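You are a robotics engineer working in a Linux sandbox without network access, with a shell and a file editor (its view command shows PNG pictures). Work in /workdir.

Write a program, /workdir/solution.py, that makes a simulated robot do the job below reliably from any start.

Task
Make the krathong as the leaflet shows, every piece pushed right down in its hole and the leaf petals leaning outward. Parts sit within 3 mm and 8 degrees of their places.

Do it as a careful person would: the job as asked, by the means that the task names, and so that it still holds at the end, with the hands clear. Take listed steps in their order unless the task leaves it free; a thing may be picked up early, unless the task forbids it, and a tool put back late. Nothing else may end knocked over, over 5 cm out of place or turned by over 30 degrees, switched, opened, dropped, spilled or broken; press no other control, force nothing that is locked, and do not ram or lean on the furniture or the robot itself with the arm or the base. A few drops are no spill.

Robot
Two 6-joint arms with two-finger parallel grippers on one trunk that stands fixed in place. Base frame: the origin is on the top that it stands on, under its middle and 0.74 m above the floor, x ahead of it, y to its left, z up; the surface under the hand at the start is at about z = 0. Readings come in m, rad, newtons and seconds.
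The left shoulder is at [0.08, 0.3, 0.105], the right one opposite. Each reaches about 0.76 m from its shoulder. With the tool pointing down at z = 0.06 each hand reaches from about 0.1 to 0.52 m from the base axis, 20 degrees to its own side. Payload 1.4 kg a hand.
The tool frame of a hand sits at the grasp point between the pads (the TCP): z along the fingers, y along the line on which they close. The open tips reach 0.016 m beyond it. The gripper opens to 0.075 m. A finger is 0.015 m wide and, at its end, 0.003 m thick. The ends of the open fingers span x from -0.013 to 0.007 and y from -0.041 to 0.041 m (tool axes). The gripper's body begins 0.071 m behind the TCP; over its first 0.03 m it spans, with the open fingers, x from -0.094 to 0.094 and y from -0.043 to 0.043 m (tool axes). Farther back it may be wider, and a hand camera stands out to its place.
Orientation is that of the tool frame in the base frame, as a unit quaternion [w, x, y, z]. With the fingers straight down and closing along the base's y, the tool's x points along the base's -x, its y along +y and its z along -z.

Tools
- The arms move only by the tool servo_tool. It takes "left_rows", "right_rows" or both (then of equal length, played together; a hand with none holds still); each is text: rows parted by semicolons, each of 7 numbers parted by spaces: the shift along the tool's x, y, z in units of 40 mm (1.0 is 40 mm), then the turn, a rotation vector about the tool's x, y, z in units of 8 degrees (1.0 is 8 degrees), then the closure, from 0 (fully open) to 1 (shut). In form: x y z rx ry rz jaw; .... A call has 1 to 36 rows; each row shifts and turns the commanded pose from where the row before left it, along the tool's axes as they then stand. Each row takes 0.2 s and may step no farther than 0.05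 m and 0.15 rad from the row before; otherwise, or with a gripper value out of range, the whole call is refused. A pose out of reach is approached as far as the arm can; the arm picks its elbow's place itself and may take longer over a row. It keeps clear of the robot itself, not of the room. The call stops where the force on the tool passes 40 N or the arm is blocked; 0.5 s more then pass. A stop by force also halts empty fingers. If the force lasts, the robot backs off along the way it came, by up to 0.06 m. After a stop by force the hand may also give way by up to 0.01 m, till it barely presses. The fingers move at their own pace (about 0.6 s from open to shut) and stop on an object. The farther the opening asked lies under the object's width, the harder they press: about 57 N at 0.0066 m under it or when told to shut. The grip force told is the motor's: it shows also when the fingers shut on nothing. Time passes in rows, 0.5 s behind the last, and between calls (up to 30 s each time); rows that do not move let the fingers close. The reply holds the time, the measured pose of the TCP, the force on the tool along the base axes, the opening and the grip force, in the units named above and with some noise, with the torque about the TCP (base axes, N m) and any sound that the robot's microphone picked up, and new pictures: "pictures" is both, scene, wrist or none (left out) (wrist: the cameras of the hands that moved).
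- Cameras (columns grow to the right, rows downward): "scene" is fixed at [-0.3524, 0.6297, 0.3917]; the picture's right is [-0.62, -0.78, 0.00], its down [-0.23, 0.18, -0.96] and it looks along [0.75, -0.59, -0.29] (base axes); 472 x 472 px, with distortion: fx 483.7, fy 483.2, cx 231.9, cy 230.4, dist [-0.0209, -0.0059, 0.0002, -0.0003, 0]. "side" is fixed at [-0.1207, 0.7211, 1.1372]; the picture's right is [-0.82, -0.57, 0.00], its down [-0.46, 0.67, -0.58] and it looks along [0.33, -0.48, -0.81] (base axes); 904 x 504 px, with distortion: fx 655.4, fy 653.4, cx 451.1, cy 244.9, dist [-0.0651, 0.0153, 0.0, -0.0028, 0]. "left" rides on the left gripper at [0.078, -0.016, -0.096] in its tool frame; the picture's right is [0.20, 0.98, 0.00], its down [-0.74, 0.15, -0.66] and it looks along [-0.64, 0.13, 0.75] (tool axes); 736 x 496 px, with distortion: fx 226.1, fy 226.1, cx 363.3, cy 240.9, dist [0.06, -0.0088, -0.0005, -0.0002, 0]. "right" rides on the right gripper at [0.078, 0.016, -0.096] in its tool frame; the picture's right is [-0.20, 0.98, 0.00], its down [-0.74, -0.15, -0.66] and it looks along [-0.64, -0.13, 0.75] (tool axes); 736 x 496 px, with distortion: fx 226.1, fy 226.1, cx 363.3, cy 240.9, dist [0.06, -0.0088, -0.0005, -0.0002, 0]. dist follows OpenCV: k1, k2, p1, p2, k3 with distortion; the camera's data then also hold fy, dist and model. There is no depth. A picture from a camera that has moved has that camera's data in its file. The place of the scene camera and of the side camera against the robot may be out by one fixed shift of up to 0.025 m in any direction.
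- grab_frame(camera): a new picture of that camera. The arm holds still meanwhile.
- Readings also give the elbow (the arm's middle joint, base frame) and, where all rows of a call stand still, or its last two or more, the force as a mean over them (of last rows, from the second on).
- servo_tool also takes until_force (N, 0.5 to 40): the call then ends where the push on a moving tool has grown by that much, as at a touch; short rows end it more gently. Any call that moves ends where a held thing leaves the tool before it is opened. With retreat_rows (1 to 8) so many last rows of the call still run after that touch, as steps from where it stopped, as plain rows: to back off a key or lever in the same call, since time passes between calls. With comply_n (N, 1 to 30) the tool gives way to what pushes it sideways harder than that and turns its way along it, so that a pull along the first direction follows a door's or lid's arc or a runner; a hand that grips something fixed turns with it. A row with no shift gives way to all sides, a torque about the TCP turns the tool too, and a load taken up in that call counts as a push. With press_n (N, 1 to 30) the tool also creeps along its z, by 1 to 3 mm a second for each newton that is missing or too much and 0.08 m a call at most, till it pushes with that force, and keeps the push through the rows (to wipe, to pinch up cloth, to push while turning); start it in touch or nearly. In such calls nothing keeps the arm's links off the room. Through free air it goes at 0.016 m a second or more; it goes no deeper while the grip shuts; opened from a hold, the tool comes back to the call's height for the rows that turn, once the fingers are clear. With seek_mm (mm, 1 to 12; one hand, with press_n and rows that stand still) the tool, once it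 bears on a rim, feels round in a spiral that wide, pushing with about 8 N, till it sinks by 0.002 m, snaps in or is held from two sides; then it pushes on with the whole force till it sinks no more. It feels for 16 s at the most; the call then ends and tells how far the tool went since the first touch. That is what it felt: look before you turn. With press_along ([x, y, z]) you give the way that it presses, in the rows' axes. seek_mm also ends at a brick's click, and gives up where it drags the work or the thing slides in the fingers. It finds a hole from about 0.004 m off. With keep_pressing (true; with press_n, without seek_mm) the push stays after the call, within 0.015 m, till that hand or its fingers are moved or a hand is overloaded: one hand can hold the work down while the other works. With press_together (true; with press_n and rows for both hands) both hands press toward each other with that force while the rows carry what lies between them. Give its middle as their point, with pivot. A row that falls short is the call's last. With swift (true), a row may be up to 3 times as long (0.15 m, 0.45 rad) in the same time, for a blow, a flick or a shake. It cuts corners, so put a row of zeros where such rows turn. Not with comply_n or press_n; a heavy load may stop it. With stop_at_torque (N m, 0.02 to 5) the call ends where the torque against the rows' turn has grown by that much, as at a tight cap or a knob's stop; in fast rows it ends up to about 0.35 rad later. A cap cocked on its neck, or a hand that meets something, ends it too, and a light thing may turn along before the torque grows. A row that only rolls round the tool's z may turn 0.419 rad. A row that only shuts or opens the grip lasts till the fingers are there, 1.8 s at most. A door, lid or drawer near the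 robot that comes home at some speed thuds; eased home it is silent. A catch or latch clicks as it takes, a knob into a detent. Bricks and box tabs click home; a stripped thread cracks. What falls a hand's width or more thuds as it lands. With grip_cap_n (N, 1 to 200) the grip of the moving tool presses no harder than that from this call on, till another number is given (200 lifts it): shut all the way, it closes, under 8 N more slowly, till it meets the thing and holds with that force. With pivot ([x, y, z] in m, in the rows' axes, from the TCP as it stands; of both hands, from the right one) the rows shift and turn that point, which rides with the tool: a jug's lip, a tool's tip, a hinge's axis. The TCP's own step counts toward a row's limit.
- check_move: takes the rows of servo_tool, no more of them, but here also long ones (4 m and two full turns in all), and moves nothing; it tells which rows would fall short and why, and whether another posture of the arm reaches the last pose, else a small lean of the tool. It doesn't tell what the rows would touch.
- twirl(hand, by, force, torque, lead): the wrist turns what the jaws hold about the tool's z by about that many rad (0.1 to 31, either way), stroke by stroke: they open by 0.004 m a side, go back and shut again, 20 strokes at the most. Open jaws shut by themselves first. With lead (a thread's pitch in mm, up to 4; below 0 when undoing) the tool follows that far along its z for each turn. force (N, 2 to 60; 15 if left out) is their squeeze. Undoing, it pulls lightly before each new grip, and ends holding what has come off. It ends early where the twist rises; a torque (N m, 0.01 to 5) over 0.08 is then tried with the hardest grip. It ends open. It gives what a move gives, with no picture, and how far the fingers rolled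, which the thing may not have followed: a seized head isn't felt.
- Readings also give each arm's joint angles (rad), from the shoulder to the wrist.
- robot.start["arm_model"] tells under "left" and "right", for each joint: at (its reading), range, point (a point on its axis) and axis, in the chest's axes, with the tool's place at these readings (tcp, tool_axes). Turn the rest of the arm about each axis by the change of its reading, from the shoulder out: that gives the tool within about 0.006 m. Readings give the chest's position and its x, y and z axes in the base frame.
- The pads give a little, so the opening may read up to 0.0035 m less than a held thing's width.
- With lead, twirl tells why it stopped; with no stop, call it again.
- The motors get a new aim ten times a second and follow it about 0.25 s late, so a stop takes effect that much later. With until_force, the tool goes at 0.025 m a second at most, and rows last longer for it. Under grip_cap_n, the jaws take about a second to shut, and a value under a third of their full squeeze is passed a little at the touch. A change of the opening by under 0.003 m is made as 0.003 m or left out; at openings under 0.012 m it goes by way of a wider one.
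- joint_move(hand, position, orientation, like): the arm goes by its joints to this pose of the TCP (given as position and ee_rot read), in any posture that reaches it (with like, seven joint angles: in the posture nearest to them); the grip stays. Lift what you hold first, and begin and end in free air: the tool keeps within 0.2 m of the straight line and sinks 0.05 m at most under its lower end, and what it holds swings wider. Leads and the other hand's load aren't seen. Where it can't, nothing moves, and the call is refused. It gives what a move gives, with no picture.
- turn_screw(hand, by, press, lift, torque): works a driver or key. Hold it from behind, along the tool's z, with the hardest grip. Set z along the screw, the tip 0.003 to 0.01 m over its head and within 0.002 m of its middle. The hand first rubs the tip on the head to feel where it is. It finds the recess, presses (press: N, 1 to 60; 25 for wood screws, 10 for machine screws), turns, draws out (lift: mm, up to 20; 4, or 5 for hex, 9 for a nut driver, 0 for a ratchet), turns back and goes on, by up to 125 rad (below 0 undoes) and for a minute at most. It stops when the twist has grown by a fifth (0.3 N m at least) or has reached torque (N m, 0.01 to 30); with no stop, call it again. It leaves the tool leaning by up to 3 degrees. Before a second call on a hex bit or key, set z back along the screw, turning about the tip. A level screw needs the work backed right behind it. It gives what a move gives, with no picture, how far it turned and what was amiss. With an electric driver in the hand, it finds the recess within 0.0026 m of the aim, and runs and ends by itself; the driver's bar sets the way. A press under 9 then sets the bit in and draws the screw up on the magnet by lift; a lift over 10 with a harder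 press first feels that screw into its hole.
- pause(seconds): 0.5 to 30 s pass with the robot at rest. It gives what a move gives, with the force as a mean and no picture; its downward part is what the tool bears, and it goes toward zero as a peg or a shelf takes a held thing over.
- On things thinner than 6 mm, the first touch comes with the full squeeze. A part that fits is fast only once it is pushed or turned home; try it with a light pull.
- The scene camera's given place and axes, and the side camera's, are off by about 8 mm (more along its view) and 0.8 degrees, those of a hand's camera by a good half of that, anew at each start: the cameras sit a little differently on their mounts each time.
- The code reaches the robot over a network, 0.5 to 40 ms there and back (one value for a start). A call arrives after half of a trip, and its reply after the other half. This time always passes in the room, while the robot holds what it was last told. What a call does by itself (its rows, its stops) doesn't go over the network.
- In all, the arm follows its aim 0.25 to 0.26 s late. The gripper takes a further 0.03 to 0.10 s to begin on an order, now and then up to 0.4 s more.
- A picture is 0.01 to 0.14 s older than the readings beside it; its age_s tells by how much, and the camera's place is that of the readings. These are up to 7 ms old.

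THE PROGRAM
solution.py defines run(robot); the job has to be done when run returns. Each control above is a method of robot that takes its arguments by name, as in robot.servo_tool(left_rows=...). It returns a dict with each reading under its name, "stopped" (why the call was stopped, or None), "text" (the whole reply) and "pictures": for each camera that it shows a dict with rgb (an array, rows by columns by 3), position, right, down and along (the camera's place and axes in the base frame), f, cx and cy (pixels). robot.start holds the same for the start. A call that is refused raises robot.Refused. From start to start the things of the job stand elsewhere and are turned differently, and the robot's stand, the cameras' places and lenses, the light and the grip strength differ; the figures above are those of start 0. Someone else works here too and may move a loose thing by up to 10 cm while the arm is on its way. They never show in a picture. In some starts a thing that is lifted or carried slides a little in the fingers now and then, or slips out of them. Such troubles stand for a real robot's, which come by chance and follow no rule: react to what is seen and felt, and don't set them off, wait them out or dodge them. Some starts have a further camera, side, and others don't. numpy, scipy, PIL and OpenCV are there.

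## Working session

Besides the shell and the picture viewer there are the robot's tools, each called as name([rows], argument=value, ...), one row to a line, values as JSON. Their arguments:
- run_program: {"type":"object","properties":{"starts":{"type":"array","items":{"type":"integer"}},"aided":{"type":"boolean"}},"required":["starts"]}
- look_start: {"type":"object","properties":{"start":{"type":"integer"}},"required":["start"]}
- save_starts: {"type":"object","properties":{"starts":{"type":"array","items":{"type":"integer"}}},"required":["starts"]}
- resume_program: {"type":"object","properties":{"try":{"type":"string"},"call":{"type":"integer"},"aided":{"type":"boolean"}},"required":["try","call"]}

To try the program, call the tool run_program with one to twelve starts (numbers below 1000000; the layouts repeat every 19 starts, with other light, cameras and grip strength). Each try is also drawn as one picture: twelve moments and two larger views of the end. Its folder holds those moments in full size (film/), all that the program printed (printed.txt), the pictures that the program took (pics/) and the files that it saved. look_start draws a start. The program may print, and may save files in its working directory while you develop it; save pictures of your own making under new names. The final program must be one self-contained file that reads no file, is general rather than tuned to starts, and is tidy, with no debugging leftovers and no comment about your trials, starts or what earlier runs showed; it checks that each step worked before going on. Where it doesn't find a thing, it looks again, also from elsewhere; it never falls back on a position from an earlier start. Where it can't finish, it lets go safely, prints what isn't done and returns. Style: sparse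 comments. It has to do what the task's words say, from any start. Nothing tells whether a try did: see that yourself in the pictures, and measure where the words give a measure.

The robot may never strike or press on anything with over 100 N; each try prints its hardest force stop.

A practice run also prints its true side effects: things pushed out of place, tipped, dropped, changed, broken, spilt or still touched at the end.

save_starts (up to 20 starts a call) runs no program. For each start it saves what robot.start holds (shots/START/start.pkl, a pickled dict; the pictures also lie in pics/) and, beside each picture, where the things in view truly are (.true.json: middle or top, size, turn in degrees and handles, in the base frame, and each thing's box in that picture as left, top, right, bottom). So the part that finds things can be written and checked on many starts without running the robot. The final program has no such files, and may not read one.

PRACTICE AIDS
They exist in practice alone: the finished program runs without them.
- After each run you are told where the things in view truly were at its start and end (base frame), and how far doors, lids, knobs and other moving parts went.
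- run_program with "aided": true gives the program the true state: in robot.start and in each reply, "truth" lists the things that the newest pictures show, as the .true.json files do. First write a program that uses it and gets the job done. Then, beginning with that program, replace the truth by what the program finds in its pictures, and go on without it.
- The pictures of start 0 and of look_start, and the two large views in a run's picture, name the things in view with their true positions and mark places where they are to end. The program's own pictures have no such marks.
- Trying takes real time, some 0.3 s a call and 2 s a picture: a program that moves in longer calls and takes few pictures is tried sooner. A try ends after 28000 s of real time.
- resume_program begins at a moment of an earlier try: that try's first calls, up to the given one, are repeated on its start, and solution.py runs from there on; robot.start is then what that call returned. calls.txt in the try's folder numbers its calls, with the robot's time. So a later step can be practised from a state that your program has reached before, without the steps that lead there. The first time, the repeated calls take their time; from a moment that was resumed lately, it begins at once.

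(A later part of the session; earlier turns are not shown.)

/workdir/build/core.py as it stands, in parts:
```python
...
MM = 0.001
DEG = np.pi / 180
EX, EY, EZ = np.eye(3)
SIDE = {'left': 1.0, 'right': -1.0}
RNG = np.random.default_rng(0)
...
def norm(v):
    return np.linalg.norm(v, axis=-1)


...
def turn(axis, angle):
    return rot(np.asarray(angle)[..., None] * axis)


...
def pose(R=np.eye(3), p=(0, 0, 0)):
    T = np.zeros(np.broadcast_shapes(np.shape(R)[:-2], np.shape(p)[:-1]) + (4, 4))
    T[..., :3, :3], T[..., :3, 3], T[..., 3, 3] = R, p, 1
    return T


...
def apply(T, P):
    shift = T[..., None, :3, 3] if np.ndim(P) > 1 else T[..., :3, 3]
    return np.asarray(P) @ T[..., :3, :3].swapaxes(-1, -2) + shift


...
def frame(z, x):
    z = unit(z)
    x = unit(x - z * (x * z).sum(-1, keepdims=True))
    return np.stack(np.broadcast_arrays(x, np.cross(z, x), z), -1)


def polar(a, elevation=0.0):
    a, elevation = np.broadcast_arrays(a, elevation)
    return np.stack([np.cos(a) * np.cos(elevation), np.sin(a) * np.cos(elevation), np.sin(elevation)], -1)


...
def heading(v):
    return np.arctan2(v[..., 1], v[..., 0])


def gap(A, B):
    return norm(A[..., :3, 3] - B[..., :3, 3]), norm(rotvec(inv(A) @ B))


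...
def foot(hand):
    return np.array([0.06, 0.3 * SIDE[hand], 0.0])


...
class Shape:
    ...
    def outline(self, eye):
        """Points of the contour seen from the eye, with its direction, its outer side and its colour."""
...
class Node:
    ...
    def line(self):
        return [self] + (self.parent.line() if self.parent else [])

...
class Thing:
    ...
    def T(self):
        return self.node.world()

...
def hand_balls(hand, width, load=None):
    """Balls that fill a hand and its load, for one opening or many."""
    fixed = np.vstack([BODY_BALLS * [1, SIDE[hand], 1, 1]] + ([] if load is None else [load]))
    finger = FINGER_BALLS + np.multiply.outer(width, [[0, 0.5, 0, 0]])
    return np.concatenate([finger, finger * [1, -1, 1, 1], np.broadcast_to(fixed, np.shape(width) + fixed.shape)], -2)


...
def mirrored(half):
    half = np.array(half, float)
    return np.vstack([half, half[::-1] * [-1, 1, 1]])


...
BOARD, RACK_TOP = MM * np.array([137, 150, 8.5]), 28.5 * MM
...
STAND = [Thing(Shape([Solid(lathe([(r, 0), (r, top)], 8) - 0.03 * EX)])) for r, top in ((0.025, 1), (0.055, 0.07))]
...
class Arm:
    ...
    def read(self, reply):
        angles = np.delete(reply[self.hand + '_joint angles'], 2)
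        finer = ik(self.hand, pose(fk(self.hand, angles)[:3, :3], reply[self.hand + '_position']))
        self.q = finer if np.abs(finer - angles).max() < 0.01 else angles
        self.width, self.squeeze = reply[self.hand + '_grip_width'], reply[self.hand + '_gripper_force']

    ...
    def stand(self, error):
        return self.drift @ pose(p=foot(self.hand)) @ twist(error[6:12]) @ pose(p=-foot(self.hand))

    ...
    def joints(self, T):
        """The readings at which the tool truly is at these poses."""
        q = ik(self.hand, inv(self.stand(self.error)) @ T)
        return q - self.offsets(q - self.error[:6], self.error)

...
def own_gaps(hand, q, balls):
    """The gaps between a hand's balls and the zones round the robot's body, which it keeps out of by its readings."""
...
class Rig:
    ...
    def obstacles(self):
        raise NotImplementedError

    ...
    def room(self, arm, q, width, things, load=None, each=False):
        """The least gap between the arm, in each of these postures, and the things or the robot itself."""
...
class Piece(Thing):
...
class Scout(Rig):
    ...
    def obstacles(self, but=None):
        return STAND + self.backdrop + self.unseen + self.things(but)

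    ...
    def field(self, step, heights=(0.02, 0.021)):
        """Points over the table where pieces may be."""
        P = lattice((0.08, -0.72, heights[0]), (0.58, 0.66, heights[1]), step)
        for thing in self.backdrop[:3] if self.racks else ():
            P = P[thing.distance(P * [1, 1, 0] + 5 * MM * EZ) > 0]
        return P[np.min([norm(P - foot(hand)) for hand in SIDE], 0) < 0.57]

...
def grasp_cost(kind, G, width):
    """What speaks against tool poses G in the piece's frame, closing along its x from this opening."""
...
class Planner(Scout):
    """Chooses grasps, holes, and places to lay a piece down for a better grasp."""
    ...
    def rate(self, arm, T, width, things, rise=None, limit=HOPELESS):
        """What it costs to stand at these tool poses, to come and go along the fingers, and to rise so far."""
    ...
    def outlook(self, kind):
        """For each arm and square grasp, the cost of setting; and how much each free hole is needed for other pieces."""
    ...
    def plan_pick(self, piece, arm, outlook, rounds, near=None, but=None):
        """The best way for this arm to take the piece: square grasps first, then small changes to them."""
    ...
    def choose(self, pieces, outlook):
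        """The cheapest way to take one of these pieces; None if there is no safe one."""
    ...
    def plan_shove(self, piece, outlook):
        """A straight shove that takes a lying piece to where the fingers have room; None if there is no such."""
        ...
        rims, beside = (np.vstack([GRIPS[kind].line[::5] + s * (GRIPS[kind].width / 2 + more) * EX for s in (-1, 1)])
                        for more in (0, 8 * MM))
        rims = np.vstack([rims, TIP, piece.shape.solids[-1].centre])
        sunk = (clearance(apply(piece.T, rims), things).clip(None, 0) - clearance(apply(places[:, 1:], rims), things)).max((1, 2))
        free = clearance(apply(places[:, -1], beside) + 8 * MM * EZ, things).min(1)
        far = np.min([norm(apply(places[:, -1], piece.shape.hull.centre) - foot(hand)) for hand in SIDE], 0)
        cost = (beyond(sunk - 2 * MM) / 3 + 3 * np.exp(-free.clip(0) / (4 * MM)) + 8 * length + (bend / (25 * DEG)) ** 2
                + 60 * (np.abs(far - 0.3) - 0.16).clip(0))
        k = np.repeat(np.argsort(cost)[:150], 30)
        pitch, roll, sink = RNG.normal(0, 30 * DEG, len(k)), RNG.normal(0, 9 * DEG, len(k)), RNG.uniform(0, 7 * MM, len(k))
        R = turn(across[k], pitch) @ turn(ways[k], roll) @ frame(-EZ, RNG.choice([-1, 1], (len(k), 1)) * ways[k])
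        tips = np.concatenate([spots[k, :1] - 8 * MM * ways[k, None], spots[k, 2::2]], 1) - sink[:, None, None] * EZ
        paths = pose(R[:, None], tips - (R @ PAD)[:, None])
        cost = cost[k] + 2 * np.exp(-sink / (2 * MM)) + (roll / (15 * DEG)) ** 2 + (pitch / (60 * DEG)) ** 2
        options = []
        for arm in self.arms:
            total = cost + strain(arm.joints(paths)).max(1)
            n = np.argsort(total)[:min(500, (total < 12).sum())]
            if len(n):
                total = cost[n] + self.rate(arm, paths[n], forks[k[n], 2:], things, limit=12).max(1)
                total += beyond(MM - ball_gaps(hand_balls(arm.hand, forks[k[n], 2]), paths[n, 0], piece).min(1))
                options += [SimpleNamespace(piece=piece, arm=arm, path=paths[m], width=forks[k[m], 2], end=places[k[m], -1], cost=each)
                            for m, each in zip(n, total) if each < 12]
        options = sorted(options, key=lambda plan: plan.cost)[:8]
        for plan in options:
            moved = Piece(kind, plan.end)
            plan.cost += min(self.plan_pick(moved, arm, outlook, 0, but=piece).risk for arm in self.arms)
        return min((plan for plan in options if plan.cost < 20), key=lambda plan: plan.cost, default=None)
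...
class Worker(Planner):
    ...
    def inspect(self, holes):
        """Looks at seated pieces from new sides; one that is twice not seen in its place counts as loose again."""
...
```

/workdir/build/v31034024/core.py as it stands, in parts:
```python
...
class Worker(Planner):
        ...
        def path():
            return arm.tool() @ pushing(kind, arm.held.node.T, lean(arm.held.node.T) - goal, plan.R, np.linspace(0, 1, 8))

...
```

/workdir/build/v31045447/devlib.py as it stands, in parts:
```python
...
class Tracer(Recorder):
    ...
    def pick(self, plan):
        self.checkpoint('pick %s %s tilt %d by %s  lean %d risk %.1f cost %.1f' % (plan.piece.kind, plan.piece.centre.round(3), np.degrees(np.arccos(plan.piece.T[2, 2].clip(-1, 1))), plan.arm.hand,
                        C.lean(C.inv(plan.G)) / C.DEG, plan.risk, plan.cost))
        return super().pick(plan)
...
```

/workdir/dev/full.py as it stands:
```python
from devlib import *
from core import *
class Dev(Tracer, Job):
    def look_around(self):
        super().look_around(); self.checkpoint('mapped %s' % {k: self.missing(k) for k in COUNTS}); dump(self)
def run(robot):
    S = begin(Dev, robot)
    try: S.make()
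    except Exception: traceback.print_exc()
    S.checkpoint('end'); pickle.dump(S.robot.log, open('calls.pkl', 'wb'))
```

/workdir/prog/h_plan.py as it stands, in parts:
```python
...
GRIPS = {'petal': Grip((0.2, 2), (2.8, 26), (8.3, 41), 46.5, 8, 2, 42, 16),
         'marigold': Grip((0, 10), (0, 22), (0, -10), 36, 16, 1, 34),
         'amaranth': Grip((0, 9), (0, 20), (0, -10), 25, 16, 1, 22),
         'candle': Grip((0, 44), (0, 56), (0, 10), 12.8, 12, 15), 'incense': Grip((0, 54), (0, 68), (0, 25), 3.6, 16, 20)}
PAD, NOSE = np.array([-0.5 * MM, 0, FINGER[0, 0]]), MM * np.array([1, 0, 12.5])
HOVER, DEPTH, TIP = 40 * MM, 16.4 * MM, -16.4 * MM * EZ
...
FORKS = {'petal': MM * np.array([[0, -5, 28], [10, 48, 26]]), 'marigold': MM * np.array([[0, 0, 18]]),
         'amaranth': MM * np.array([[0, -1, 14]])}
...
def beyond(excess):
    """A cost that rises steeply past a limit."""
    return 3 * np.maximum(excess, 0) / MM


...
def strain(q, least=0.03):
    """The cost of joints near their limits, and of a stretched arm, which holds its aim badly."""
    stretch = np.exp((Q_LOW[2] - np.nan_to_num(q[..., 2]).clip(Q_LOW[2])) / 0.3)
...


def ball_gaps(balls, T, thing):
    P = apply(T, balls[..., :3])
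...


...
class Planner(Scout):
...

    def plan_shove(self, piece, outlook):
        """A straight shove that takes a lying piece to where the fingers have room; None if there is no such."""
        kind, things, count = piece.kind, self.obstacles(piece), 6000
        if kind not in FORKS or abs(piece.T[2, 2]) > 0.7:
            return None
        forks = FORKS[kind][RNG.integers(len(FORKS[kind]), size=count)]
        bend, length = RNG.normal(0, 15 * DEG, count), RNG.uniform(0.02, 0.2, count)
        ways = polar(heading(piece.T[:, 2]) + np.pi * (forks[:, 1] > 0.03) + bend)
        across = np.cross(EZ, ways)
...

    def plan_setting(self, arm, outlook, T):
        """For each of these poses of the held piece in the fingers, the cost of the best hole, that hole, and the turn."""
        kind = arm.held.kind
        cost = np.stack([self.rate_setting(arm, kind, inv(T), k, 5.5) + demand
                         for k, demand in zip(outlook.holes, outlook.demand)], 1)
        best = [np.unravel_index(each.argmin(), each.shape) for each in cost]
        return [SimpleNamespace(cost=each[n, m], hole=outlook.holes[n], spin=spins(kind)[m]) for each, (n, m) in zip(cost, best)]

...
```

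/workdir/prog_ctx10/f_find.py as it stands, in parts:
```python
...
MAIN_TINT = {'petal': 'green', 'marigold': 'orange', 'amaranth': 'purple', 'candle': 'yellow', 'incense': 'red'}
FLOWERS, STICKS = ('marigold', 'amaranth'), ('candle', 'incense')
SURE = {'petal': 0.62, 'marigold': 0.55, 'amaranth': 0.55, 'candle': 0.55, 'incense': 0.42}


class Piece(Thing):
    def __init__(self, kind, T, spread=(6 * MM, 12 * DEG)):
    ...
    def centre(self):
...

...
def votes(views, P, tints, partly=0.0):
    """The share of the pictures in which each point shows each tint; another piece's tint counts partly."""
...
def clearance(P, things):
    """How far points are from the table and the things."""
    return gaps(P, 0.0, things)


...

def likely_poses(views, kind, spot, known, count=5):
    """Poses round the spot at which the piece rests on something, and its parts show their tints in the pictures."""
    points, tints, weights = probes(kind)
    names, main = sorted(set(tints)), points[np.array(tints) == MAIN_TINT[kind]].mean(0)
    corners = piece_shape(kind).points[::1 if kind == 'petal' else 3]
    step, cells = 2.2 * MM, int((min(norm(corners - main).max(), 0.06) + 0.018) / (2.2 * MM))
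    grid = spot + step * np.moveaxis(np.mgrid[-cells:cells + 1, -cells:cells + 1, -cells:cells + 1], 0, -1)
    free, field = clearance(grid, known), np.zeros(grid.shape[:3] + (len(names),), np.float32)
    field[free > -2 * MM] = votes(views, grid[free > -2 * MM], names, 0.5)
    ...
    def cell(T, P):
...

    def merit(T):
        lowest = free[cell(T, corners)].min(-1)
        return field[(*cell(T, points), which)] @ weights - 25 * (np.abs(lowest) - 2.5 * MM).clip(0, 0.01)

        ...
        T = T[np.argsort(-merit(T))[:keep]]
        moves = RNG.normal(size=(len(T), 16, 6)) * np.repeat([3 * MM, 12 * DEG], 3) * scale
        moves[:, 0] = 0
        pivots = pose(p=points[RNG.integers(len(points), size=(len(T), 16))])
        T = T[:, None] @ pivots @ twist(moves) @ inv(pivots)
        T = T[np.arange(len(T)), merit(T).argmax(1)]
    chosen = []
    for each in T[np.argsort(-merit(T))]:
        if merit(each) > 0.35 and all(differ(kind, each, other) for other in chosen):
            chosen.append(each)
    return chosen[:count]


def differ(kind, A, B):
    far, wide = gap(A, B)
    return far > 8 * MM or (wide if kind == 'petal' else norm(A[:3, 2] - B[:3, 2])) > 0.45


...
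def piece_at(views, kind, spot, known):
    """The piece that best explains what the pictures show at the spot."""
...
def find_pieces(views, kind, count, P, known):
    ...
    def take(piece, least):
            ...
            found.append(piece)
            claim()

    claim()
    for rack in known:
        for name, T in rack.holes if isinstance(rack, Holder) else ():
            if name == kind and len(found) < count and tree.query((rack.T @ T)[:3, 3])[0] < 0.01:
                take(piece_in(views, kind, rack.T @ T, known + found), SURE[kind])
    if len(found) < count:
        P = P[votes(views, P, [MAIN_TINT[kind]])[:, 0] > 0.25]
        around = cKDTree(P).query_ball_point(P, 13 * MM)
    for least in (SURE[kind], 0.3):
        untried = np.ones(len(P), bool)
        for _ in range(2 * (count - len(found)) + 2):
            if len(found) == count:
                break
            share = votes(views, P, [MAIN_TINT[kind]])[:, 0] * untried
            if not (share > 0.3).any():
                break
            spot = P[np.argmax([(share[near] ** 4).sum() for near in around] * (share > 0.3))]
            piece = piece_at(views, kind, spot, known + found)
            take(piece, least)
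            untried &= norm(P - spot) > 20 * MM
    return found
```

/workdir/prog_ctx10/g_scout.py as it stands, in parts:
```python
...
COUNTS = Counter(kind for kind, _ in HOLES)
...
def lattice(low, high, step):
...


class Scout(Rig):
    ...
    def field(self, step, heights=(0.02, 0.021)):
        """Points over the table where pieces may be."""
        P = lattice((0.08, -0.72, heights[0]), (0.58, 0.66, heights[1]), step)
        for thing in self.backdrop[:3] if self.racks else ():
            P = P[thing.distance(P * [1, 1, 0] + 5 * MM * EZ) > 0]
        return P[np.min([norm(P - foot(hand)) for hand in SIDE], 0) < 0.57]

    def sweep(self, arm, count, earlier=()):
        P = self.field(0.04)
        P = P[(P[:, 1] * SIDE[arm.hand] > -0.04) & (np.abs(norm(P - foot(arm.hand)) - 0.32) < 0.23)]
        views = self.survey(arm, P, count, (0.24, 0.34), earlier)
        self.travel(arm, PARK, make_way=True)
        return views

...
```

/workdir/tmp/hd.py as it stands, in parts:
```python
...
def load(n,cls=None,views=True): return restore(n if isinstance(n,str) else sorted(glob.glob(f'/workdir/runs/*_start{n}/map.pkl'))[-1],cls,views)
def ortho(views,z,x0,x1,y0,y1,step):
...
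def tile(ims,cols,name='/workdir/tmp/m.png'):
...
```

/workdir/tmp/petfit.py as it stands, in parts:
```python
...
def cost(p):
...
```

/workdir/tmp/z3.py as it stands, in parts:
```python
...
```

```bash
cd /workdir/tmp && python - <<'E'
import re
s=open('/workdir/prog/f_find.py').read()
f=s[s.index('def likely_poses'):s.index('def differ')]
g=f.replace("""        return field[(*cell(T, points), which)] @ weights - 25 * (np.abs(lowest) - 2.5 * MM).clip(0, 0.01)""",
"""        spill = field[(*cell(T, RIM), names.index('green'))].mean(-1) if kind == 'petal' else 0
        return field[(*cell(T, points), which)] @ weights - 25 * (np.abs(lowest) - 2.5 * MM).clip(0, 0.01) - W * spill""").replace('merit(each) > 0.35','merit(each) > 0.2')
pre="""RIM = MM * mirrored([(15, 0, -10), (20, 0, -6), (28, 0, 2), (28, 2, 15), (28, 3, 28), (21, 8, 42), (14, 13, 55), (5,0,-21)])\n"""
open('v1.py','w').write(pre+'W=0.5\n'+g)
open('v2.py','w').write(pre+'W=0.9\n'+g)
E
export OMP_NUM_THREADS=1 OPENBLAS_NUM_THREADS=1
A="036_start0 036_start1 036_start3 036_start14 035_start17 021_start18"; B="036_start5 036_start9 036_start10 036_start16 035_start2 035_start12 021_start11"
for v in v1 v2; do python z5.py $v.py $A & python z5.py $v.py $B; wait; done
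```

```text
v1.py 43 43 49s
v1.py 41 41 50s
v2.py 43 43 49s
v2.py 41 41 49s
```

```bash
cd /workdir/tmp && cat > z6.py <<'E'
from hd import *
import warnings;warnings.simplefilter('ignore')
out=[]
for run in ('036_start14','036_start16','036_start0','036_start5'):
    S=load('/workdir/runs/%s/map.pkl'%run);st=.004
    im=ortho(S.views,.0,-.25,.75,-.95,.8,st);px=lambda P:np.int32(np.c_[(.8-P[:,1])/st,(.75-P[:,0])/st])
    for r in S.racks: cv2.polylines(im,[cv2.convexHull(px(apply(r.T,r.shape.points)))],True,(255,255,0),1)
    cv2.polylines(im,[px(np.array([[.08,-.72],[.58,-.72],[.58,.66],[.08,.66]]))],True,(0,0,255),1)
    out.append(im)
tile(out,2)
E
python z6.py
```

```text
(no output)
```

View /workdir/tmp/m.png

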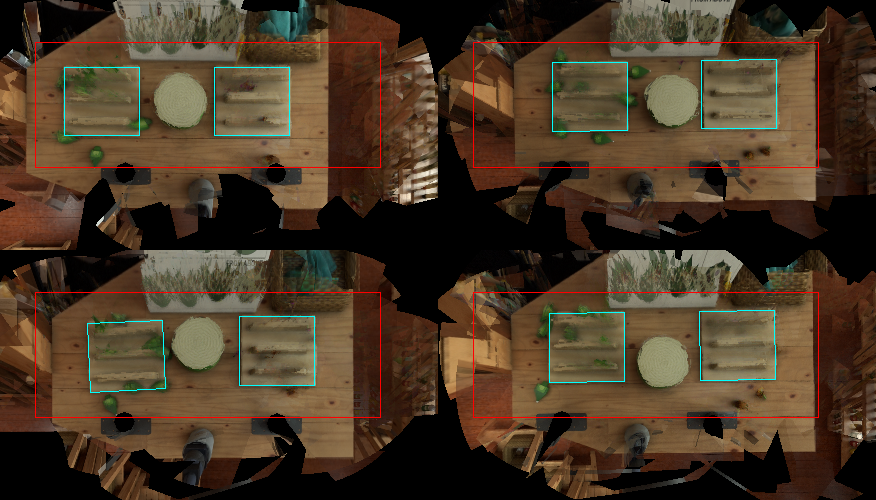

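```bash
cd /workdir && cp -r prog prog_ctx12 && python - <<'E'
import re
p='prog/f_find.py';s=open(p).read()
s=s.replace("""        return field[(*cell(T, points), which)] @ weights - 25 * (np.abs(lowest) - 2.5 * MM).clip(0, 0.01)""",
"""        spill = field[(*cell(T, PETAL_RIM), names.index('green'))].mean(-1) if kind == 'petal' else 0
        return field[(*cell(T, points), which)] @ weights - 0.6 * spill - 25 * (np.abs(lowest) - 2.5 * MM).clip(0, 0.01)""").replace('merit(each) > 0.35','merit(each) > 0.25')
s=s.replace("""'incense': 0.42}
""","""'incense': 0.42}
# Points just outside a petal's outline.
PETAL_RIM = MM * mirrored([(5, 0, -21), (15, 0, -10), (20, 0, -6), (28, 0, 2), (28, 2, 15), (28, 3, 28), (21, 8, 42), (14, 13, 55)])
""",1)
a=s.index("    if len(found) < count:\n        P = P[votes")
s=s[:a]+"""    if len(found) == count:
        return found
    P = P[votes(views, P, [MAIN_TINT[kind]])[:, 0] > 0.25]
    around, untried, doubtful = cKDTree(P).query_ball_point(P, 13 * MM), np.ones(len(P), bool), []
    for _ in range(3 * (count - len(found)) + 7):
        share = votes(views, P, [MAIN_TINT[kind]])[:, 0] * untried
        if len(found) == count or not (share > 0.3).any():
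            break
        spot = P[np.argmax([(share[near] ** 4).sum() for near in around] * (share > 0.3))]
        piece = piece_at(views, kind, spot, known + found)
        take(piece, SURE[kind])
        if piece in found:
            untried |= norm(P - piece.centre) < 0.06
        elif piece:
            doubtful.append(piece)
        untried &= norm(P - spot) > 20 * MM
    for piece in sorted(doubtful, key=lambda piece: -piece.quality):
        take(piece, 0.3 if len(found) < count else 1)
    return found
"""
open(p,'w').write(s)
p='prog/g_scout.py';s=open(p).read()
s=s.replace("""        P = lattice((0.08, -0.72, heights[0]), (0.58, 0.66, heights[1]), step)
        for thing in self.backdrop[:3] if self.racks else ():""","""        edge = self.racks[1].T[1, 3] - BOARD[1] - 0.13 if self.racks else -0.72
        P = lattice((-0.03, edge, heights[0]), (0.58, 0.66, heights[1]), step)
        for thing in STAND + self.backdrop if self.racks else STAND:""")
s=s.replace("""        P = P[(P[:, 1] * SIDE[arm.hand] > -0.04) & (np.abs(norm(P - foot(arm.hand)) - 0.32) < 0.23)]
""","""        P = P[(P[:, 1] * SIDE[arm.hand] > -0.04) & (np.abs(norm(P - foot(arm.hand)) - 0.3) < 0.25) & (P[:, 0] > 0.04)]
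""")
open(p,'w').write(s)
E
./mk.sh dev/full.py; cd tmp; export OMP_NUM_THREADS=1; (python z3.py 036_start16:marigold 036_start5:marigold 036_start0:petal & python z3.py 036_start3:petal 036_start14:petal; wait) | sed 's/np.float64//g;s/array//g'; cat x3.py x4.py sim.py
```

```text
v31050309
036_start3 unmatched [([0.3 , 0.05, 0.01])] doubtful []
   at pet [0.29 0.07 0.02] (([0.3 , 0.05, 0.01]), (0.82), 83) 1.3s
036_start14 unmatched [([0.4 , 0.46, 0.03])] doubtful []
   at pet [0.4  0.45 0.03] (([0.4 , 0.46, 0.03]), (0.86), 58) 0.5s
036_start16 unmatched [([ 0.13, -0.44,  0.02])] doubtful []
   at mar [ 0.38 -0.68  0.06] (([ 0.37, -0.68,  0.02]), (-0.03), 0) 0.7s
   at mar [ 0.41 -0.68  0.06] (([ 0.41, -0.67,  0.02]), (-0.06), 0) 0.7s
   at mar [ 0.45 -0.68  0.06] (([ 0.44, -0.68,  0.02]), (0.04), 0) 0.7s
   at mar [ 0.35 -0.68  0.06] (([ 0.35, -0.68,  0.02]), (-0.07), 0) 0.6s
   at mar [ 0.32 -0.68  0.06] (([ 0.32, -0.68,  0.02]), (-0.07), 0) 0.6s
   at mar [ 0.47 -0.68  0.06] (([ 0.47, -0.71,  0.01]), (0.17), 42) 0.6s
   at mar [0.09 0.41 0.05] (([0.05, 0.42, 0.02]), (0.09), 47) 0.3s
   at mar [0.1  0.44 0.06] (([0.09, 0.44, 0.02]), (-0.1), 0) 0.1s
   at mar [ 0.28 -0.68  0.06] (([ 0.28, -0.68,  0.02]), (-0.21), 0) 0.7s
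   at mar [ 0.14 -0.43  0.02] (([ 0.13, -0.44,  0.02]), (0.63), 177) 0.7s
036_start5 unmatched [([ 0.14, -0.39,  0.02])] doubtful []
   at mar [-0.02 -0.67  0.06] (([-0.02, -0.67,  0.02]), (0.06), 0) 0.4s
   at mar [ 0.14 -0.4   0.01] (([ 0.14, -0.39,  0.02]), (0.92), 179) 0.1s
036_start0 unmatched [([0.33, 0.15, 0.02]), ([0.37, 0.18, 0.02])] doubtful []
   at pet [0.32 0.14 0.03] (([0.33, 0.15, 0.02]), (0.87), 49) 0.7s
   at pet [0.38 0.17 0.02] (([0.37, 0.18, 0.02]), (0.89), 107) 0.7s
from hd import *
hard={**pickle.load(open('tmp/harda.pkl','rb')),**pickle.load(open('tmp/hardb.pkl','rb'))}
ims=[]
for n,L in sorted(hard.items()):
    S=load(n,Planner,False)
    for i,r in L:
        p=S.loose[i];c=p.centre;st=.0008;N=300
        im=np.full((N,N,3),60,np.uint8);px=lambda P:np.int32(np.c_[N/2-(P[:,1]-c[1])/st,N/2-(P[:,0]-c[0])/st])
        for t in S.obstacles():
            if t in S.backdrop: continue
            for k,so in enumerate(t.shape.solids):
                P=apply(t.T,so.points);col=(0,255,0) if t is p else (0,150,0) if isinstance(t,Piece) else (200,200,200) if k else (120,120,160)
                cv2.polylines(im,[cv2.convexHull(px(P))],True,col,1)
        cv2.circle(im,tuple(map(int,px(foot('left')[None])[0])),int(.05/st),(0,0,255))
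        e=apply(p.T,MM*np.array([[23,0,13],[-23,0,13],[0,0,-16],[0,19,67]]))
        for P in e: cv2.putText(im,'%d'%(P[2]*1e3),tuple(map(int,px(P[None])[0])),0,.4,(0,255,255))
        cv2.putText(im,'s%d r%.1f %s'%(n,r,c[:2].round(2)),(2,14),0,.45,(255,255,255));ims.append(im)
tile(ims,4)
from hd import *
import warnings;warnings.simplefilter('ignore')
hard={**pickle.load(open('tmp/harda.pkl','rb')),**pickle.load(open('tmp/hardb.pkl','rb'))}
ims=[]
for n,L in sorted(hard.items()):
    S=load(n,Planner,False);O=S.outlook('petal');P_=[(S.loose[i],r) for i,r in L];S.loose=[p for p,r in P_]
    for p,r in P_:
        t0=time.time();b=S.plan_shove(p,O)
        c=p.centre;st=.0012;N=300
        im=np.full((N,N,3),60,np.uint8);px=lambda P:np.int32(np.c_[N/2-(P[:,1]-c[1])/st,N/2-(P[:,0]-c[0])/st])
        e=Piece('petal',b.end) if b else None
        for t in S.obstacles()+[e]*bool(b):
            if t in S.backdrop: continue
            for k,so in enumerate(t.shape.solids):
                P=apply(t.T,so.points);col=(0,255,0) if t is p else (0,255,255) if t is e else (0,150,0) if isinstance(t,Piece) else (200,200,200) if k else (120,120,160)
                cv2.polylines(im,[cv2.convexHull(px(P))],True,col,1)
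        cv2.circle(im,tuple(map(int,px(foot('left')[None])[0])),int(.05/st),(0,0,255))
        if b:
            for s in (-1,1): cv2.polylines(im,[px(apply(b.path,PAD+s*(b.width/2+.0015)*EY))],False,(255,0,255),2)
            print(n,r,'%.1fs'%(time.time()-t0),b.arm.hand,'cost %.1f'%b.cost,'tips z',(apply(b.path[0],PAD+np.outer([-.5,.5],EY)*b.width)[:,2]*1e3).round(1),'z',b.path[0][:3,2].round(2),'len %.0f'%(1e3*gap(b.path[0],b.path[-1])[0]),'rate',S.rate(b.arm,b.path,b.width,S.obstacles(p),limit=12).round(1),'pick %.1f'%min(S.plan_pick(e,a,O,3,but=p).risk for a in S.arms))
        else: print(n,r,'NONE')
        cv2.putText(im,'s%d r%.1f %s'%(n,r,c[:2].round(2)),(2,14),0,.45,(255,255,255));ims.append(im)
tile(ims,4)
"""Whole jobs with ideal sight and a kinematic robot: sim.py N..."""
from hd import *
import core as C, os, warnings, io
warnings.simplefilter('ignore')
def fit_(views,things,*a,**k):
    for t in things: t.node.cover=np.diag(np.repeat([1e-4,.002],3)**2)
    return []
C.fit=fit_;C.quality=lambda m,p:.9;C.agreement=lambda *a,**k:(.9,100);C.tint_share=lambda *a:1.;C.evidence=lambda m,p,d:-d
class Kin:
    class Refused(Exception): pass
    def __init__(s,d):
        s.start=d['start'];s.T={h:fk(h,d['q'][h]) for h in SIDE};s.w=dict(d['asked']);s.f={h:0 for h in SIDE};s.rows=0;s.grabs=0
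    def reply(s):
        r={'stopped':None}
        for h in s.T:
            r[h+'_position']=s.T[h][:3,3];r[h+'_joint angles']=np.insert(ik(h,s.T[h]),2,0);r[h+'_grip_width']=s.w[h];r[h+'_gripper_force']=s.f[h];r[h+'_ft_force']=np.zeros(3)
        return r
    def pause(s,**k): return s.reply()
    def servo_tool(s,**k):
        for h in s.T:
            for row in k.get(h+'_rows','').split(';'):
                if not row: continue
                v=np.array(row.split(),float);x=v[:6]*np.repeat([.04,np.radians(8)],3);s.rows+=1
                assert norm(x[:3])<.05 and norm(x[3:])<.15 and 0<=v[6]<=1,(x,v[6])
                s.T[h]=s.T[h]@twist(x);w=.075*(1-v[6])
                if k.get('grip_cap_n',200)<200: s.w[h],s.f[h]=.88*GRIPS[s.kind].width,3
                elif not s.f[h] or w>s.w[h]+.003: s.w[h],s.f[h]=w,0
                S=s.S;a,b=S.left,S.right;qa,qb=ik('left',s.T['left']),ik('right',s.T['right']);me,q=(a,qa) if h=='left' else (b,qb)
                if slack(q)<-.001: S.say('!! limit',h,q)
                (A,ra),(B,rb)=a.balls(qa[None],s.w['left']),b.balls(qb[None],s.w['right']);D=cdist(A[0],B[0])-ra[:,None]-rb
                if D.min()<.002 or min(D[:LINKS].min(),D[:,:LINKS].min())<.013: S.say('!! close %.0f %.0f'%(1e3*D.min(),1e3*min(D[:LINKS].min(),D[:,:LINKS].min())))
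        return s.reply()
    def grab_frame(s,camera): return {}
class Sim(Tracer,Job):
    quiet=True
    def look(S,arm,*a): S.robot.grab_frame(camera=arm.hand);return View(arm,None)
    def note(S,*a): pass
    def checkpoint(S,what): S.say('==',what,'(%.0f s)'%(time.time()-S.t0))
    def suspects(S,*a): return []
    def close(S,arm,piece): S.robot.robot.kind=piece.kind;return super().close(arm,piece)
    def update(S,views,P):
        for p in S.loose:
            if not p.quality:
                W=p.T;R=min((turn(EZ,heading((W[:3,:3]@R0.T)[:,0]))@R0 for R0 in RESTS[p.kind]),key=lambda R:norm(rotvec(R.T@W[:3,:3])))
                T=pose(R,W[:3,3]*[1,1,0]-(piece_shape(p.kind).points@R[2]).min()*EZ)
                while clearance(apply(T,p.shape.points),S.holders()).min()<-MM: T=shifted(T,MM*EZ)
                p.node.reset(T);p.quality=.9;p.node.cover=np.diag(np.repeat([5e-4,.02],3)**2)
for n in map(int,sys.argv[1:]):
    os.makedirs('/workdir/runs/sim%d'%n,exist_ok=True);os.chdir('/workdir/runs/sim%d'%n);open('log.txt','w')
    d=pickle.load(open(sorted(glob.glob(f'/workdir/runs/0*_start{n}/map.pkl'))[-1],'rb'));K=Kin(d);S=Sim(Logged(K));K.S=S;set_state(S,d);S.t0=time.time()
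    for a in S.arms: a.width=a.asked
    S.set_all();S.attempted(S.park);L=open('log.txt').read()
    print(n,'seated',len(S.seated),'calls',S.calls(),'rows',K.rows,'%.0fs'%(time.time()-S.t0),{w:L.count(w) for w in ('upright','lay down','shove','SETBACK','BUG','!! limit','!! close') if w in L},flush=True)
```

```bash
cd /workdir && python - <<'E'
p='prog/f_find.py';s=open(p).read()
s=s.replace("""    P = P[votes(views, P, [MAIN_TINT[kind]])[:, 0] > 0.25]
""","""    P = P[votes(views, P, [MAIN_TINT[kind]])[:, 0] > 0.25]
    P = P[clearance(P, known) < 0.033]
""")
open(p,'w').write(s)
p='prog/g_scout.py';s=open(p).read()
s=s.replace("BOARD[1] - 0.13 if","BOARD[1] - 0.12 if")
open(p,'w').write(s)
E
./mk.sh dev/full.py; cd tmp; cat > z7.py <<'E'
from hd import *
import warnings;warnings.simplefilter('ignore')
for n in map(int,sys.argv[1:]):
    S=load(n,Planner,False);L=S.loose;out=[]
    for kind in COUNTS:
        S.loose=[];O=S.outlook(kind)
        for p in [p for p in L if p.kind==kind]:
            S.loose=[p];b=S.choose([p],O)
            if not b or b.risk>3.5:
                s=S.plan_shove(p,O);out.append('%s%s r%s s%s'%(kind[:3],p.centre[:2].round(2),'%.1f'%b.risk if b else '-','%.1f'%s.cost if s else '-'))
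    print(n,len(L),*out,flush=True)
E
export OMP_NUM_THREADS=1;python z3.py 036_start16:marigold | wc -l; time (python z7.py 0 2 4 6 8 10 12 14 16 18 & python z7.py 1 3 5 7 9 11 13 15 17; wait)
```

```text
v31050345
2
0 17 pet[0.13 0.35] r4.5 s-
1 19 pet[0.39 0.29] r- s4.5 pet[0.47 0.31] r4.7 s2.4
2 19
3 18 pet[0.15 0.36] r4.3 s-
4 18
5 18
6 19
7 19 pet[0.53 0.26] r- s18.6 pet[0.4  0.21] r- s3.5
8 19
9 19
10 19
11 19 pet[0.17 0.25] r- s2.8 pet[0.12 0.24] r4.4 s5.5
12 19
14 18
13 19 pet[0.3  0.06] r- s14.6 pet[0.35 0.2 ] r- s3.2
16 18
15 19
18 19 pet[0.33 0.35] r- s2.3 pet[0.14 0.31] r- s-
17 19 pet[0.33 0.34] r- s2.5
real	4m27.037s
user	8m9.714s
sys	0m24.231s
```

```bash
cd /workdir/tmp; cat > z8.py <<'E'
from hd import *
import warnings;warnings.simplefilter('ignore')
ims=[]
for n,c in ((18,(.14,.31)),(0,(.13,.35)),(3,(.15,.36)),(11,(.12,.24)),(7,(.53,.26)),(13,(.3,.06))):
    S=load(n,Planner,False);p=min(S.loose,key=lambda p:norm(p.centre[:2]-c));c=p.centre;st=.0008;N=340
    im=np.full((N,N,3),60,np.uint8);px=lambda P:np.int32(np.c_[N/2-(P[:,1]-c[1])/st,N/2-(P[:,0]-c[0])/st])
    for t in S.obstacles():
        for k,so in enumerate(t.shape.solids):
            P=apply(t.T,so.points);col=(0,255,0) if t is p else (0,150,0) if isinstance(t,Piece) else (200,200,200) if k else (120,120,160)
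            if t in S.backdrop: P=P[P[:,2]<.02] if (P[:,2]<.02).sum()>2 and abs(t.T[2,2])>.99 else P[so.points[:,2]>-.01]
            cv2.polylines(im,[cv2.convexHull(px(P))],True,col,1)
    cv2.circle(im,tuple(map(int,px(apply(S.left.stand(S.left.error),foot('left'))[None])[0])),int(.05/st),(0,0,255))
    e=apply(p.T,MM*np.array([[23,0,13],[-23,0,13],[0,0,-16],[0,19,67]]))
    for P in e: cv2.putText(im,'%d'%(P[2]*1e3),tuple(map(int,px(P[None])[0])),0,.4,(0,255,255))
    cv2.putText(im,'s%d %s'%(n,c[:2].round(3)),(2,14),0,.45,(255,255,255));ims.append(im)
tile(ims,3)
E
python z8.py; sed -n 95,175p ../prog/a_kin.py
```

```text
def wrap(a, period=2 * np.pi):
    return (a + period / 2) % period - period / 2


def heading(v):
    return np.arctan2(v[..., 1], v[..., 0])


def gap(A, B):
    return norm(A[..., :3, 3] - B[..., :3, 3]), norm(rotvec(inv(A) @ B))


def straight(A, B, step):
    """Poses along the line from A, which is left out, to B."""
    far, wide = gap(A, B)
    n = max(1, int(np.ceil(max(far, 0.15 * wide) / step)))
    return A @ twist(np.arange(1, n + 1)[:, None] / n * untwist(inv(A) @ B))


def along(a, b, step):
    n = max(1, int(round(norm(b - a) / step)))
    return a + (b - a) * ((np.arange(n) + 0.5) / n)[:, None]


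# ---------------------------------------------------------------- kinematics

Q_LOW = np.array([-2.583, -1.535, 0.45, -1.535, 0.235, -2.059])
Q_HIGH = np.array([3.019, 2.059, 3.054, 1.535, 2.906, 2.059])
UPPER, FORE, FORE_UP, WRIST, HAND, CRANK = 0.264, 0.245, 0.06, 0.074, 0.1664, 0.044
SHOULDER_R, SHOULDER_Z = 0.02, 0.105
TOOL_AT_REST = np.array([[0, 0, 1.0], [0, 1, 0], [-1, 0, 0]])


def foot(hand):
    return np.array([0.06, 0.3 * SIDE[hand], 0.0])


def chain(hand, q):
    """The tool's pose, and the places of shoulder, elbow, the forearm's two ends and the wrist."""
    s = SIDE[hand]
    R1 = turn(EZ, -s * q[..., 0])
    R3 = R1 @ turn(EY, q[..., 1] + q[..., 2] - np.pi / 2)
    R4 = R3 @ turn(EY, q[..., 3])
    R6 = R4 @ turn(EZ, s * (q[..., 4] - np.pi / 2)) @ turn(EX, -s * q[..., 5])
    shoulder = foot(hand) + R1 @ [SHOULDER_R, 0, SHOULDER_Z]
    elbow = shoulder + R1 @ turn(EY, q[..., 1]) @ [0, 0, UPPER]
    end = elbow + R3 @ [FORE, 0, FORE_UP]
    wrist = end + R4 @ [WRIST, 0, 0]
    tool = pose(R6 @ TOOL_AT_REST, wrist + R6 @ [HAND, 0, -CRANK])
    return tool, np.stack([shoulder, elbow, elbow + R3 @ [FORE_UP, 0, FORE_UP], end, wrist], -2)


def fk(hand, q):
    return chain(hand, q)[0]


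def ik(hand, T):
    """Joint angles for tool poses; NaN where they are out of reach."""
    s = SIDE[hand]
    x, z = T[..., :3, 0], T[..., :3, 2]
    w = T[..., :3, 3] - CRANK * x - HAND * z - foot(hand)
    az = heading(w)
    c, n = np.cos(az), np.sin(az)
    pitch = np.arctan2(-z[..., 2], z[..., 0] * c + z[..., 1] * n)
    yaw = np.arcsin(np.clip(z[..., 1] * c - z[..., 0] * n, -1, 1))
    r = norm(w[..., :2]) - SHOULDER_R - WRIST * np.cos(pitch)
    h = w[..., 2] - SHOULDER_Z + WRIST * np.sin(pitch)
    fore, d = np.hypot(FORE, FORE_UP), np.hypot(r, h)
    with np.errstate(invalid='ignore'):
        q2 = np.arctan2(r, h) - np.arccos((UPPER ** 2 + d ** 2 - fore ** 2) / (2 * UPPER * d))
        q3 = np.arccos((d ** 2 - UPPER ** 2 - fore ** 2) / (2 * UPPER * fore)) + np.arctan2(FORE_UP, FORE)
    up = polar(az, np.pi / 2 - pitch)
    q6 = -s * np.arctan2((x * np.cross(up, z)).sum(-1), -(x * up).sum(-1))
    return np.stack([-s * az, q2, q3, wrap(pitch - (q2 + q3 - np.pi / 2)), np.pi / 2 + s * yaw, q6], -1)


def slack(q):
    """How far the nearest joint is from its limit."""
    return np.nan_to_num(np.minimum(q - Q_LOW, Q_HIGH - q), nan=-1.0).min(-1)
```

View /workdir/tmp/m.png

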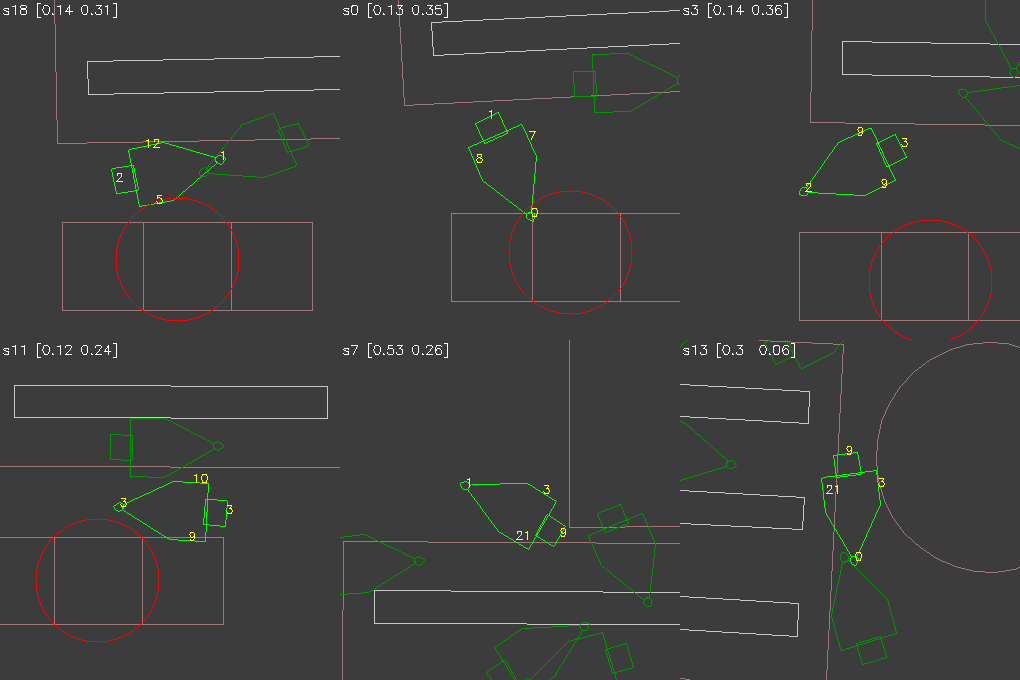

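```bash
cd /workdir/tmp; cat > z9.py <<'E'
from hd import *
import core,warnings,inspect,textwrap;warnings.simplefilter('ignore')
S=load(18,Planner,False);p=min(S.loose,key=lambda p:norm(p.centre[:2]-(.14,.31)));S.loose=[];O=S.outlook('petal');S.loose=[p]
for a in S.arms:
    b=S.plan_pick(p,a,O,12);T=p.T@b.G;q=a.joints(T);r=S.room(a,q[None],b.width,S.obstacles(p),each=True)[0];own=own_gaps(a.hand,q[None],hand_balls(a.hand,b.width))[0]
    print(a.hand,'risk %.1f'%b.risk,'z',T[:3,2].round(2),'x',T[:3,0].round(2),'q',q,'grasp %.1f'%grasp_cost('petal',b.G[None],b.width)[0],'rate %.1f'%S.rate(a,T,b.width,S.obstacles(p),limit=99),'room %.1f own %.1f'%(r.min()*1e3,own.min()*1e3),hand_balls(a.hand,b.width)[own.argmin()]*1e3)
src=textwrap.dedent(inspect.getsource(Planner.plan_shove)).replace("    k = np.repeat(np.argsort(cost)[:150], 30)","    k=np.argsort(cost)[:150];print('piece cost',np.sort(cost)[[0,20,149]],'apex share',(forks[k,1]>.03).mean(),'len',length[k].mean(),[cost[(forks[:,1]>.03)==f].min() for f in (0,1)])\n    k = np.repeat(np.argsort(cost)[:150], 30)").replace("        if len(n):\n","        print(arm.hand,len(n),np.sort(total)[:3])\n        if len(n):\n            print(np.sort(self.rate(arm, paths[n], forks[k[n], 2:], things, limit=99).max(1))[:4])\n")
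exec(src,core.__dict__);print(core.plan_shove(S,p,O))
E
python z9.py
```

```text
left risk inf z [-0.14  0.93 -0.33] x [ 0.19 -0.3  -0.93] q [1.   0.31 2.55 1.45 1.99 3.1 ] grasp 0.3 rate inf room -55.6 own -40.6 [-80.49  41.18 -58.99  13.27]
right risk 8.9 z [-0.25  0.67 -0.7 ] x [ 0.26 -0.65 -0.71] q [ 1.37  1.    0.87  0.54  1.18 -0.42] grasp 4.6 rate 4.3 room -1.3 own 8.9 [-24.29  30.51 -13.62   4.86]
piece cost [1.12 1.18 1.27] apex share 0.7866666666666666 len 0.1170523996316318 [np.float64(1.1775853701002739), np.float64(1.1201724700984588)]
left 500 [1.2  1.26 1.26]
[inf inf inf inf]
right 82 [2.3  2.3  2.39]
[20.41 26.78 30.02 33.35]
None
```

```bash
cd /workdir && python - <<'E'
p='prog/h_plan.py';s=open(p).read()
a,b=s.index("    def plan_shove(self"),s.index("    def plan_setting(self")
s=s[:a]+'''    def rate_shoves(self, piece, arm, shoves, most):
        """The costs of shoves, the tool's paths and the piece's last poses; only the likeliest are rated in full."""
        kind, things, grip = piece.kind, self.obstacles(piece), GRIPS[piece.kind]
        forks, (face, bend, length, aside, pitch, roll, sink) = shoves[:, :3], shoves[:, 3:].T
        ways = polar(heading(piece.T[:, 2]) + np.pi * (forks[:, 1] > 0.03) + bend)
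        across = np.cross(EZ, ways)
        contact = apply(piece.T, np.c_[0 * bend, forks[:, :2]])
        spots = (contact + aside[:, None] * across)[:, None] + np.outer(length, np.linspace(0, 1, 7))[..., None] * ways[:, None]
        places = (pose(turn(EZ, bend), spots.swapaxes(0, 1)) @ pose(p=-contact) @ piece.T).swapaxes(0, 1)
        R = turn(across, pitch) @ turn(ways, roll) @ frame(-EZ, face[:, None] * ways)
        tips = np.concatenate([spots[:, :1] - 8 * MM * ways[:, None], spots[:, 2::2]], 1) - sink[:, None, None] * EZ
        paths = pose(R[:, None], tips - (R @ PAD)[:, None])
        # The piece must not run into anything, and ends within reach with room beside it.
        rims, beside = (np.vstack([grip.line[::5] + s * (grip.width / 2 + more) * EX for s in (-1, 1)]) for more in (0, 8 * MM))
        rims = np.vstack([rims, TIP, piece.shape.solids[-1].centre])
        sunk = (clearance(apply(piece.T, rims), things).clip(None, 0) - clearance(apply(places[:, 1:], rims), things)).max((1, 2))
        free = clearance(apply(places[:, -1], beside) + 8 * MM * EZ, things).min(1)
        far = np.min([norm(apply(places[:, -1], piece.shape.hull.centre) - foot(hand)) for hand in SIDE], 0)
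        cost = (beyond(sunk - 2 * MM) / 3 + 3 * np.exp(-free.clip(0) / (4 * MM)) + 60 * (np.abs(far - 0.3) - 0.16).clip(0)
                + 8 * length + 2 * np.exp(-sink / (2 * MM)) + (aside / (5 * MM)) ** 2
                + (bend / (25 * DEG)) ** 2 + (roll / (15 * DEG)) ** 2 + (pitch / (60 * DEG)) ** 2)
        k = np.argsort(cost + strain(arm.joints(paths)).max(1) + 4 * RNG.random(len(cost)))[:most]
        total = np.full(len(cost), np.inf)
        total[k] = (cost[k] + self.rate(arm, paths[k], forks[k, 2:], things, limit=200).max(1)
                    + beyond(MM - ball_gaps(hand_balls(arm.hand, forks[k, 2]), paths[k, 0], piece).min(1)))
        return total, paths, places[:, -1]

    def plan_shove(self, piece, outlook):
        """A straight shove that takes a lying piece to where the fingers have room; None if there is no such."""
        kind, options, count = piece.kind, [], 8000
        if kind not in FORKS or abs(piece.T[2, 2]) > 0.7:
            return None
        # The bend from the piece's axis, the length, the offset aside, the tool's pitch and roll, and how deep its tips go.
        low, high = np.array([(-0.6, 0.02, -3 * MM, -1.1, -0.4, 0), (0.6, 0.2, 3 * MM, 1.1, 0.4, 7 * MM)])
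        for arm in self.arms:
            shoves = np.c_[RNG.choice(FORKS[kind], count), RNG.choice([-1, 1], count), RNG.uniform(low, high, (count, 6))]
            cost, paths, places = self.rate_shoves(piece, arm, shoves, 400)
            for scale in np.geomspace(0.15, 0.04, 6):
                shoves = np.repeat(shoves[np.argsort(cost)[:16]], 12, 0)
                moves = scale * (high - low) * RNG.normal(size=(len(shoves), 6)) * (np.arange(len(shoves)) % 12 > 0)[:, None]
                shoves[:, 4:] = (shoves[:, 4:] + moves).clip(low, high)
                cost, paths, places = self.rate_shoves(piece, arm, shoves, len(shoves))
                cost[cost > np.repeat(cost.reshape(-1, 12).min(1), 12)] = np.inf
            options += [SimpleNamespace(piece=piece, arm=arm, path=paths[k], width=shoves[k, 2], end=places[k], cost=cost[k])
                        for k in np.flatnonzero(cost < 14)]
        options = sorted(options, key=lambda plan: plan.cost)[:10]
        for plan in options:
            moved = Piece(kind, plan.end)
            plan.cost += min(12, *(self.plan_pick(moved, arm, outlook, 0, but=piece).risk for arm in self.arms))
        return min((plan for plan in options if plan.cost < 20), key=lambda plan: plan.cost, default=None)

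'''+s[b:]
open(p,'w').write(s)
E
./mk.sh dev/full.py; cd tmp; cat > z10.py <<'E'
from hd import *
import warnings;warnings.simplefilter('ignore')
ims=[]
C_=((18,(.14,.31)),(0,(.13,.35)),(3,(.15,.36)),(11,(.12,.24)),(7,(.53,.26)),(13,(.3,.06)),(1,(.39,.29)),(17,(.33,.34)))
for n,c in C_[int(sys.argv[1])::2]:
    S=load(n,Planner,False);p=min(S.loose,key=lambda p:norm(p.centre[:2]-c));S.loose=[];O=S.outlook('petal');S.loose=[p]
    t0=time.time();b=S.plan_shove(p,O);t1=time.time()-t0
    c=p.centre;st=.0012;N=300
    im=np.full((N,N,3),60,np.uint8);px=lambda P:np.int32(np.c_[N/2-(P[:,1]-c[1])/st,N/2-(P[:,0]-c[0])/st])
    e=Piece('petal',b.end) if b else None
    for t in S.obstacles()+[e]*bool(b):
        for k,so in enumerate(t.shape.solids):
            P=apply(t.T,so.points);col=(0,255,0) if t is p else (0,255,255) if t is e else (0,150,0) if isinstance(t,Piece) else (200,200,200) if k else (120,120,160)
            if t in S.backdrop: P=P[P[:,2]<.02] if (P[:,2]<.02).sum()>2 and abs(t.T[2,2])>.99 else P[so.points[:,2]>-.01]
            cv2.polylines(im,[cv2.convexHull(px(P))],True,col,1)
    if b:
        for s in (-1,1): cv2.polylines(im,[px(apply(b.path,PAD+s*(b.width/2+.0015)*EY))],False,(255,0,255),2)
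        print(n,'%.1fs'%t1,b.arm.hand,'cost %.1f'%b.cost,'tips z',(apply(b.path[0],PAD+np.outer([-.5,.5],EY)*b.width)[:,2]*1e3).round(1),'z',b.path[0][:3,2].round(2),'len %.0f'%(1e3*gap(b.path[0],b.path[-1])[0]),'rate',S.rate(b.arm,b.path,b.width,S.obstacles(p),limit=99).round(1),'pick %.1f'%min(S.plan_pick(e,a,O,4,but=p).risk for a in S.arms))
    else: print(n,'NONE %.1fs'%t1)
    cv2.putText(im,'s%d %s'%(n,c[:2].round(2)),(2,14),0,.45,(255,255,255));ims.append(im)
tile(ims,4,'/workdir/tmp/m%s.png'%sys.argv[1])
E
export OMP_NUM_THREADS=1; python z10.py 0 & python z10.py 1; wait; python -c "
import cv2,numpy as np;cv2.imwrite('m.png',np.vstack([cv2.imread('m0.png'),cv2.imread('m1.png')]))"
```

```text
v31051025
18 5.0s right cost 18.0 tips z [4.6 3.8] z [ 0.    0.67 -0.74] len 49 rate [1.  1.1 1.3 1.6] pick 18.6
3 4.4s left cost 16.4 tips z [0.5 6. ] z [-0.2  -0.   -0.98] len 52 rate [1.4 0.8 0.7 1.4] pick 1.9
7 3.3s left cost 14.5 tips z [6.5 4. ] z [ 0.26  0.08 -0.96] len 28 rate [0.5 0.4 0.4 0.4] pick 2.8
1 5.2s left cost 5.1 tips z [16.6 11.4] z [ 0.17 -0.2  -0.96] len 173 rate [1.3 0.5 0.6 1.3] pick 0.7
0 NONE 3.5s
11 4.9s left cost 4.2 tips z [9.3 2.8] z [-0.23  0.23 -0.95] len 96 rate [0.8 0.3 0.4 0.3] pick 0.6
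13 6.4s left cost 6.2 tips z [8.9 8.6] z [-0.03 -0.02 -1.  ] len 179 rate [1.1 0.9 0.1 0.1] pick 1.8
17 4.8s left cost 2.8 tips z [15.5 14.7] z [ 0.03 -0.06 -1.  ] len 176 rate [0.4 0.4 0.3 0.3] pick 0.5
```

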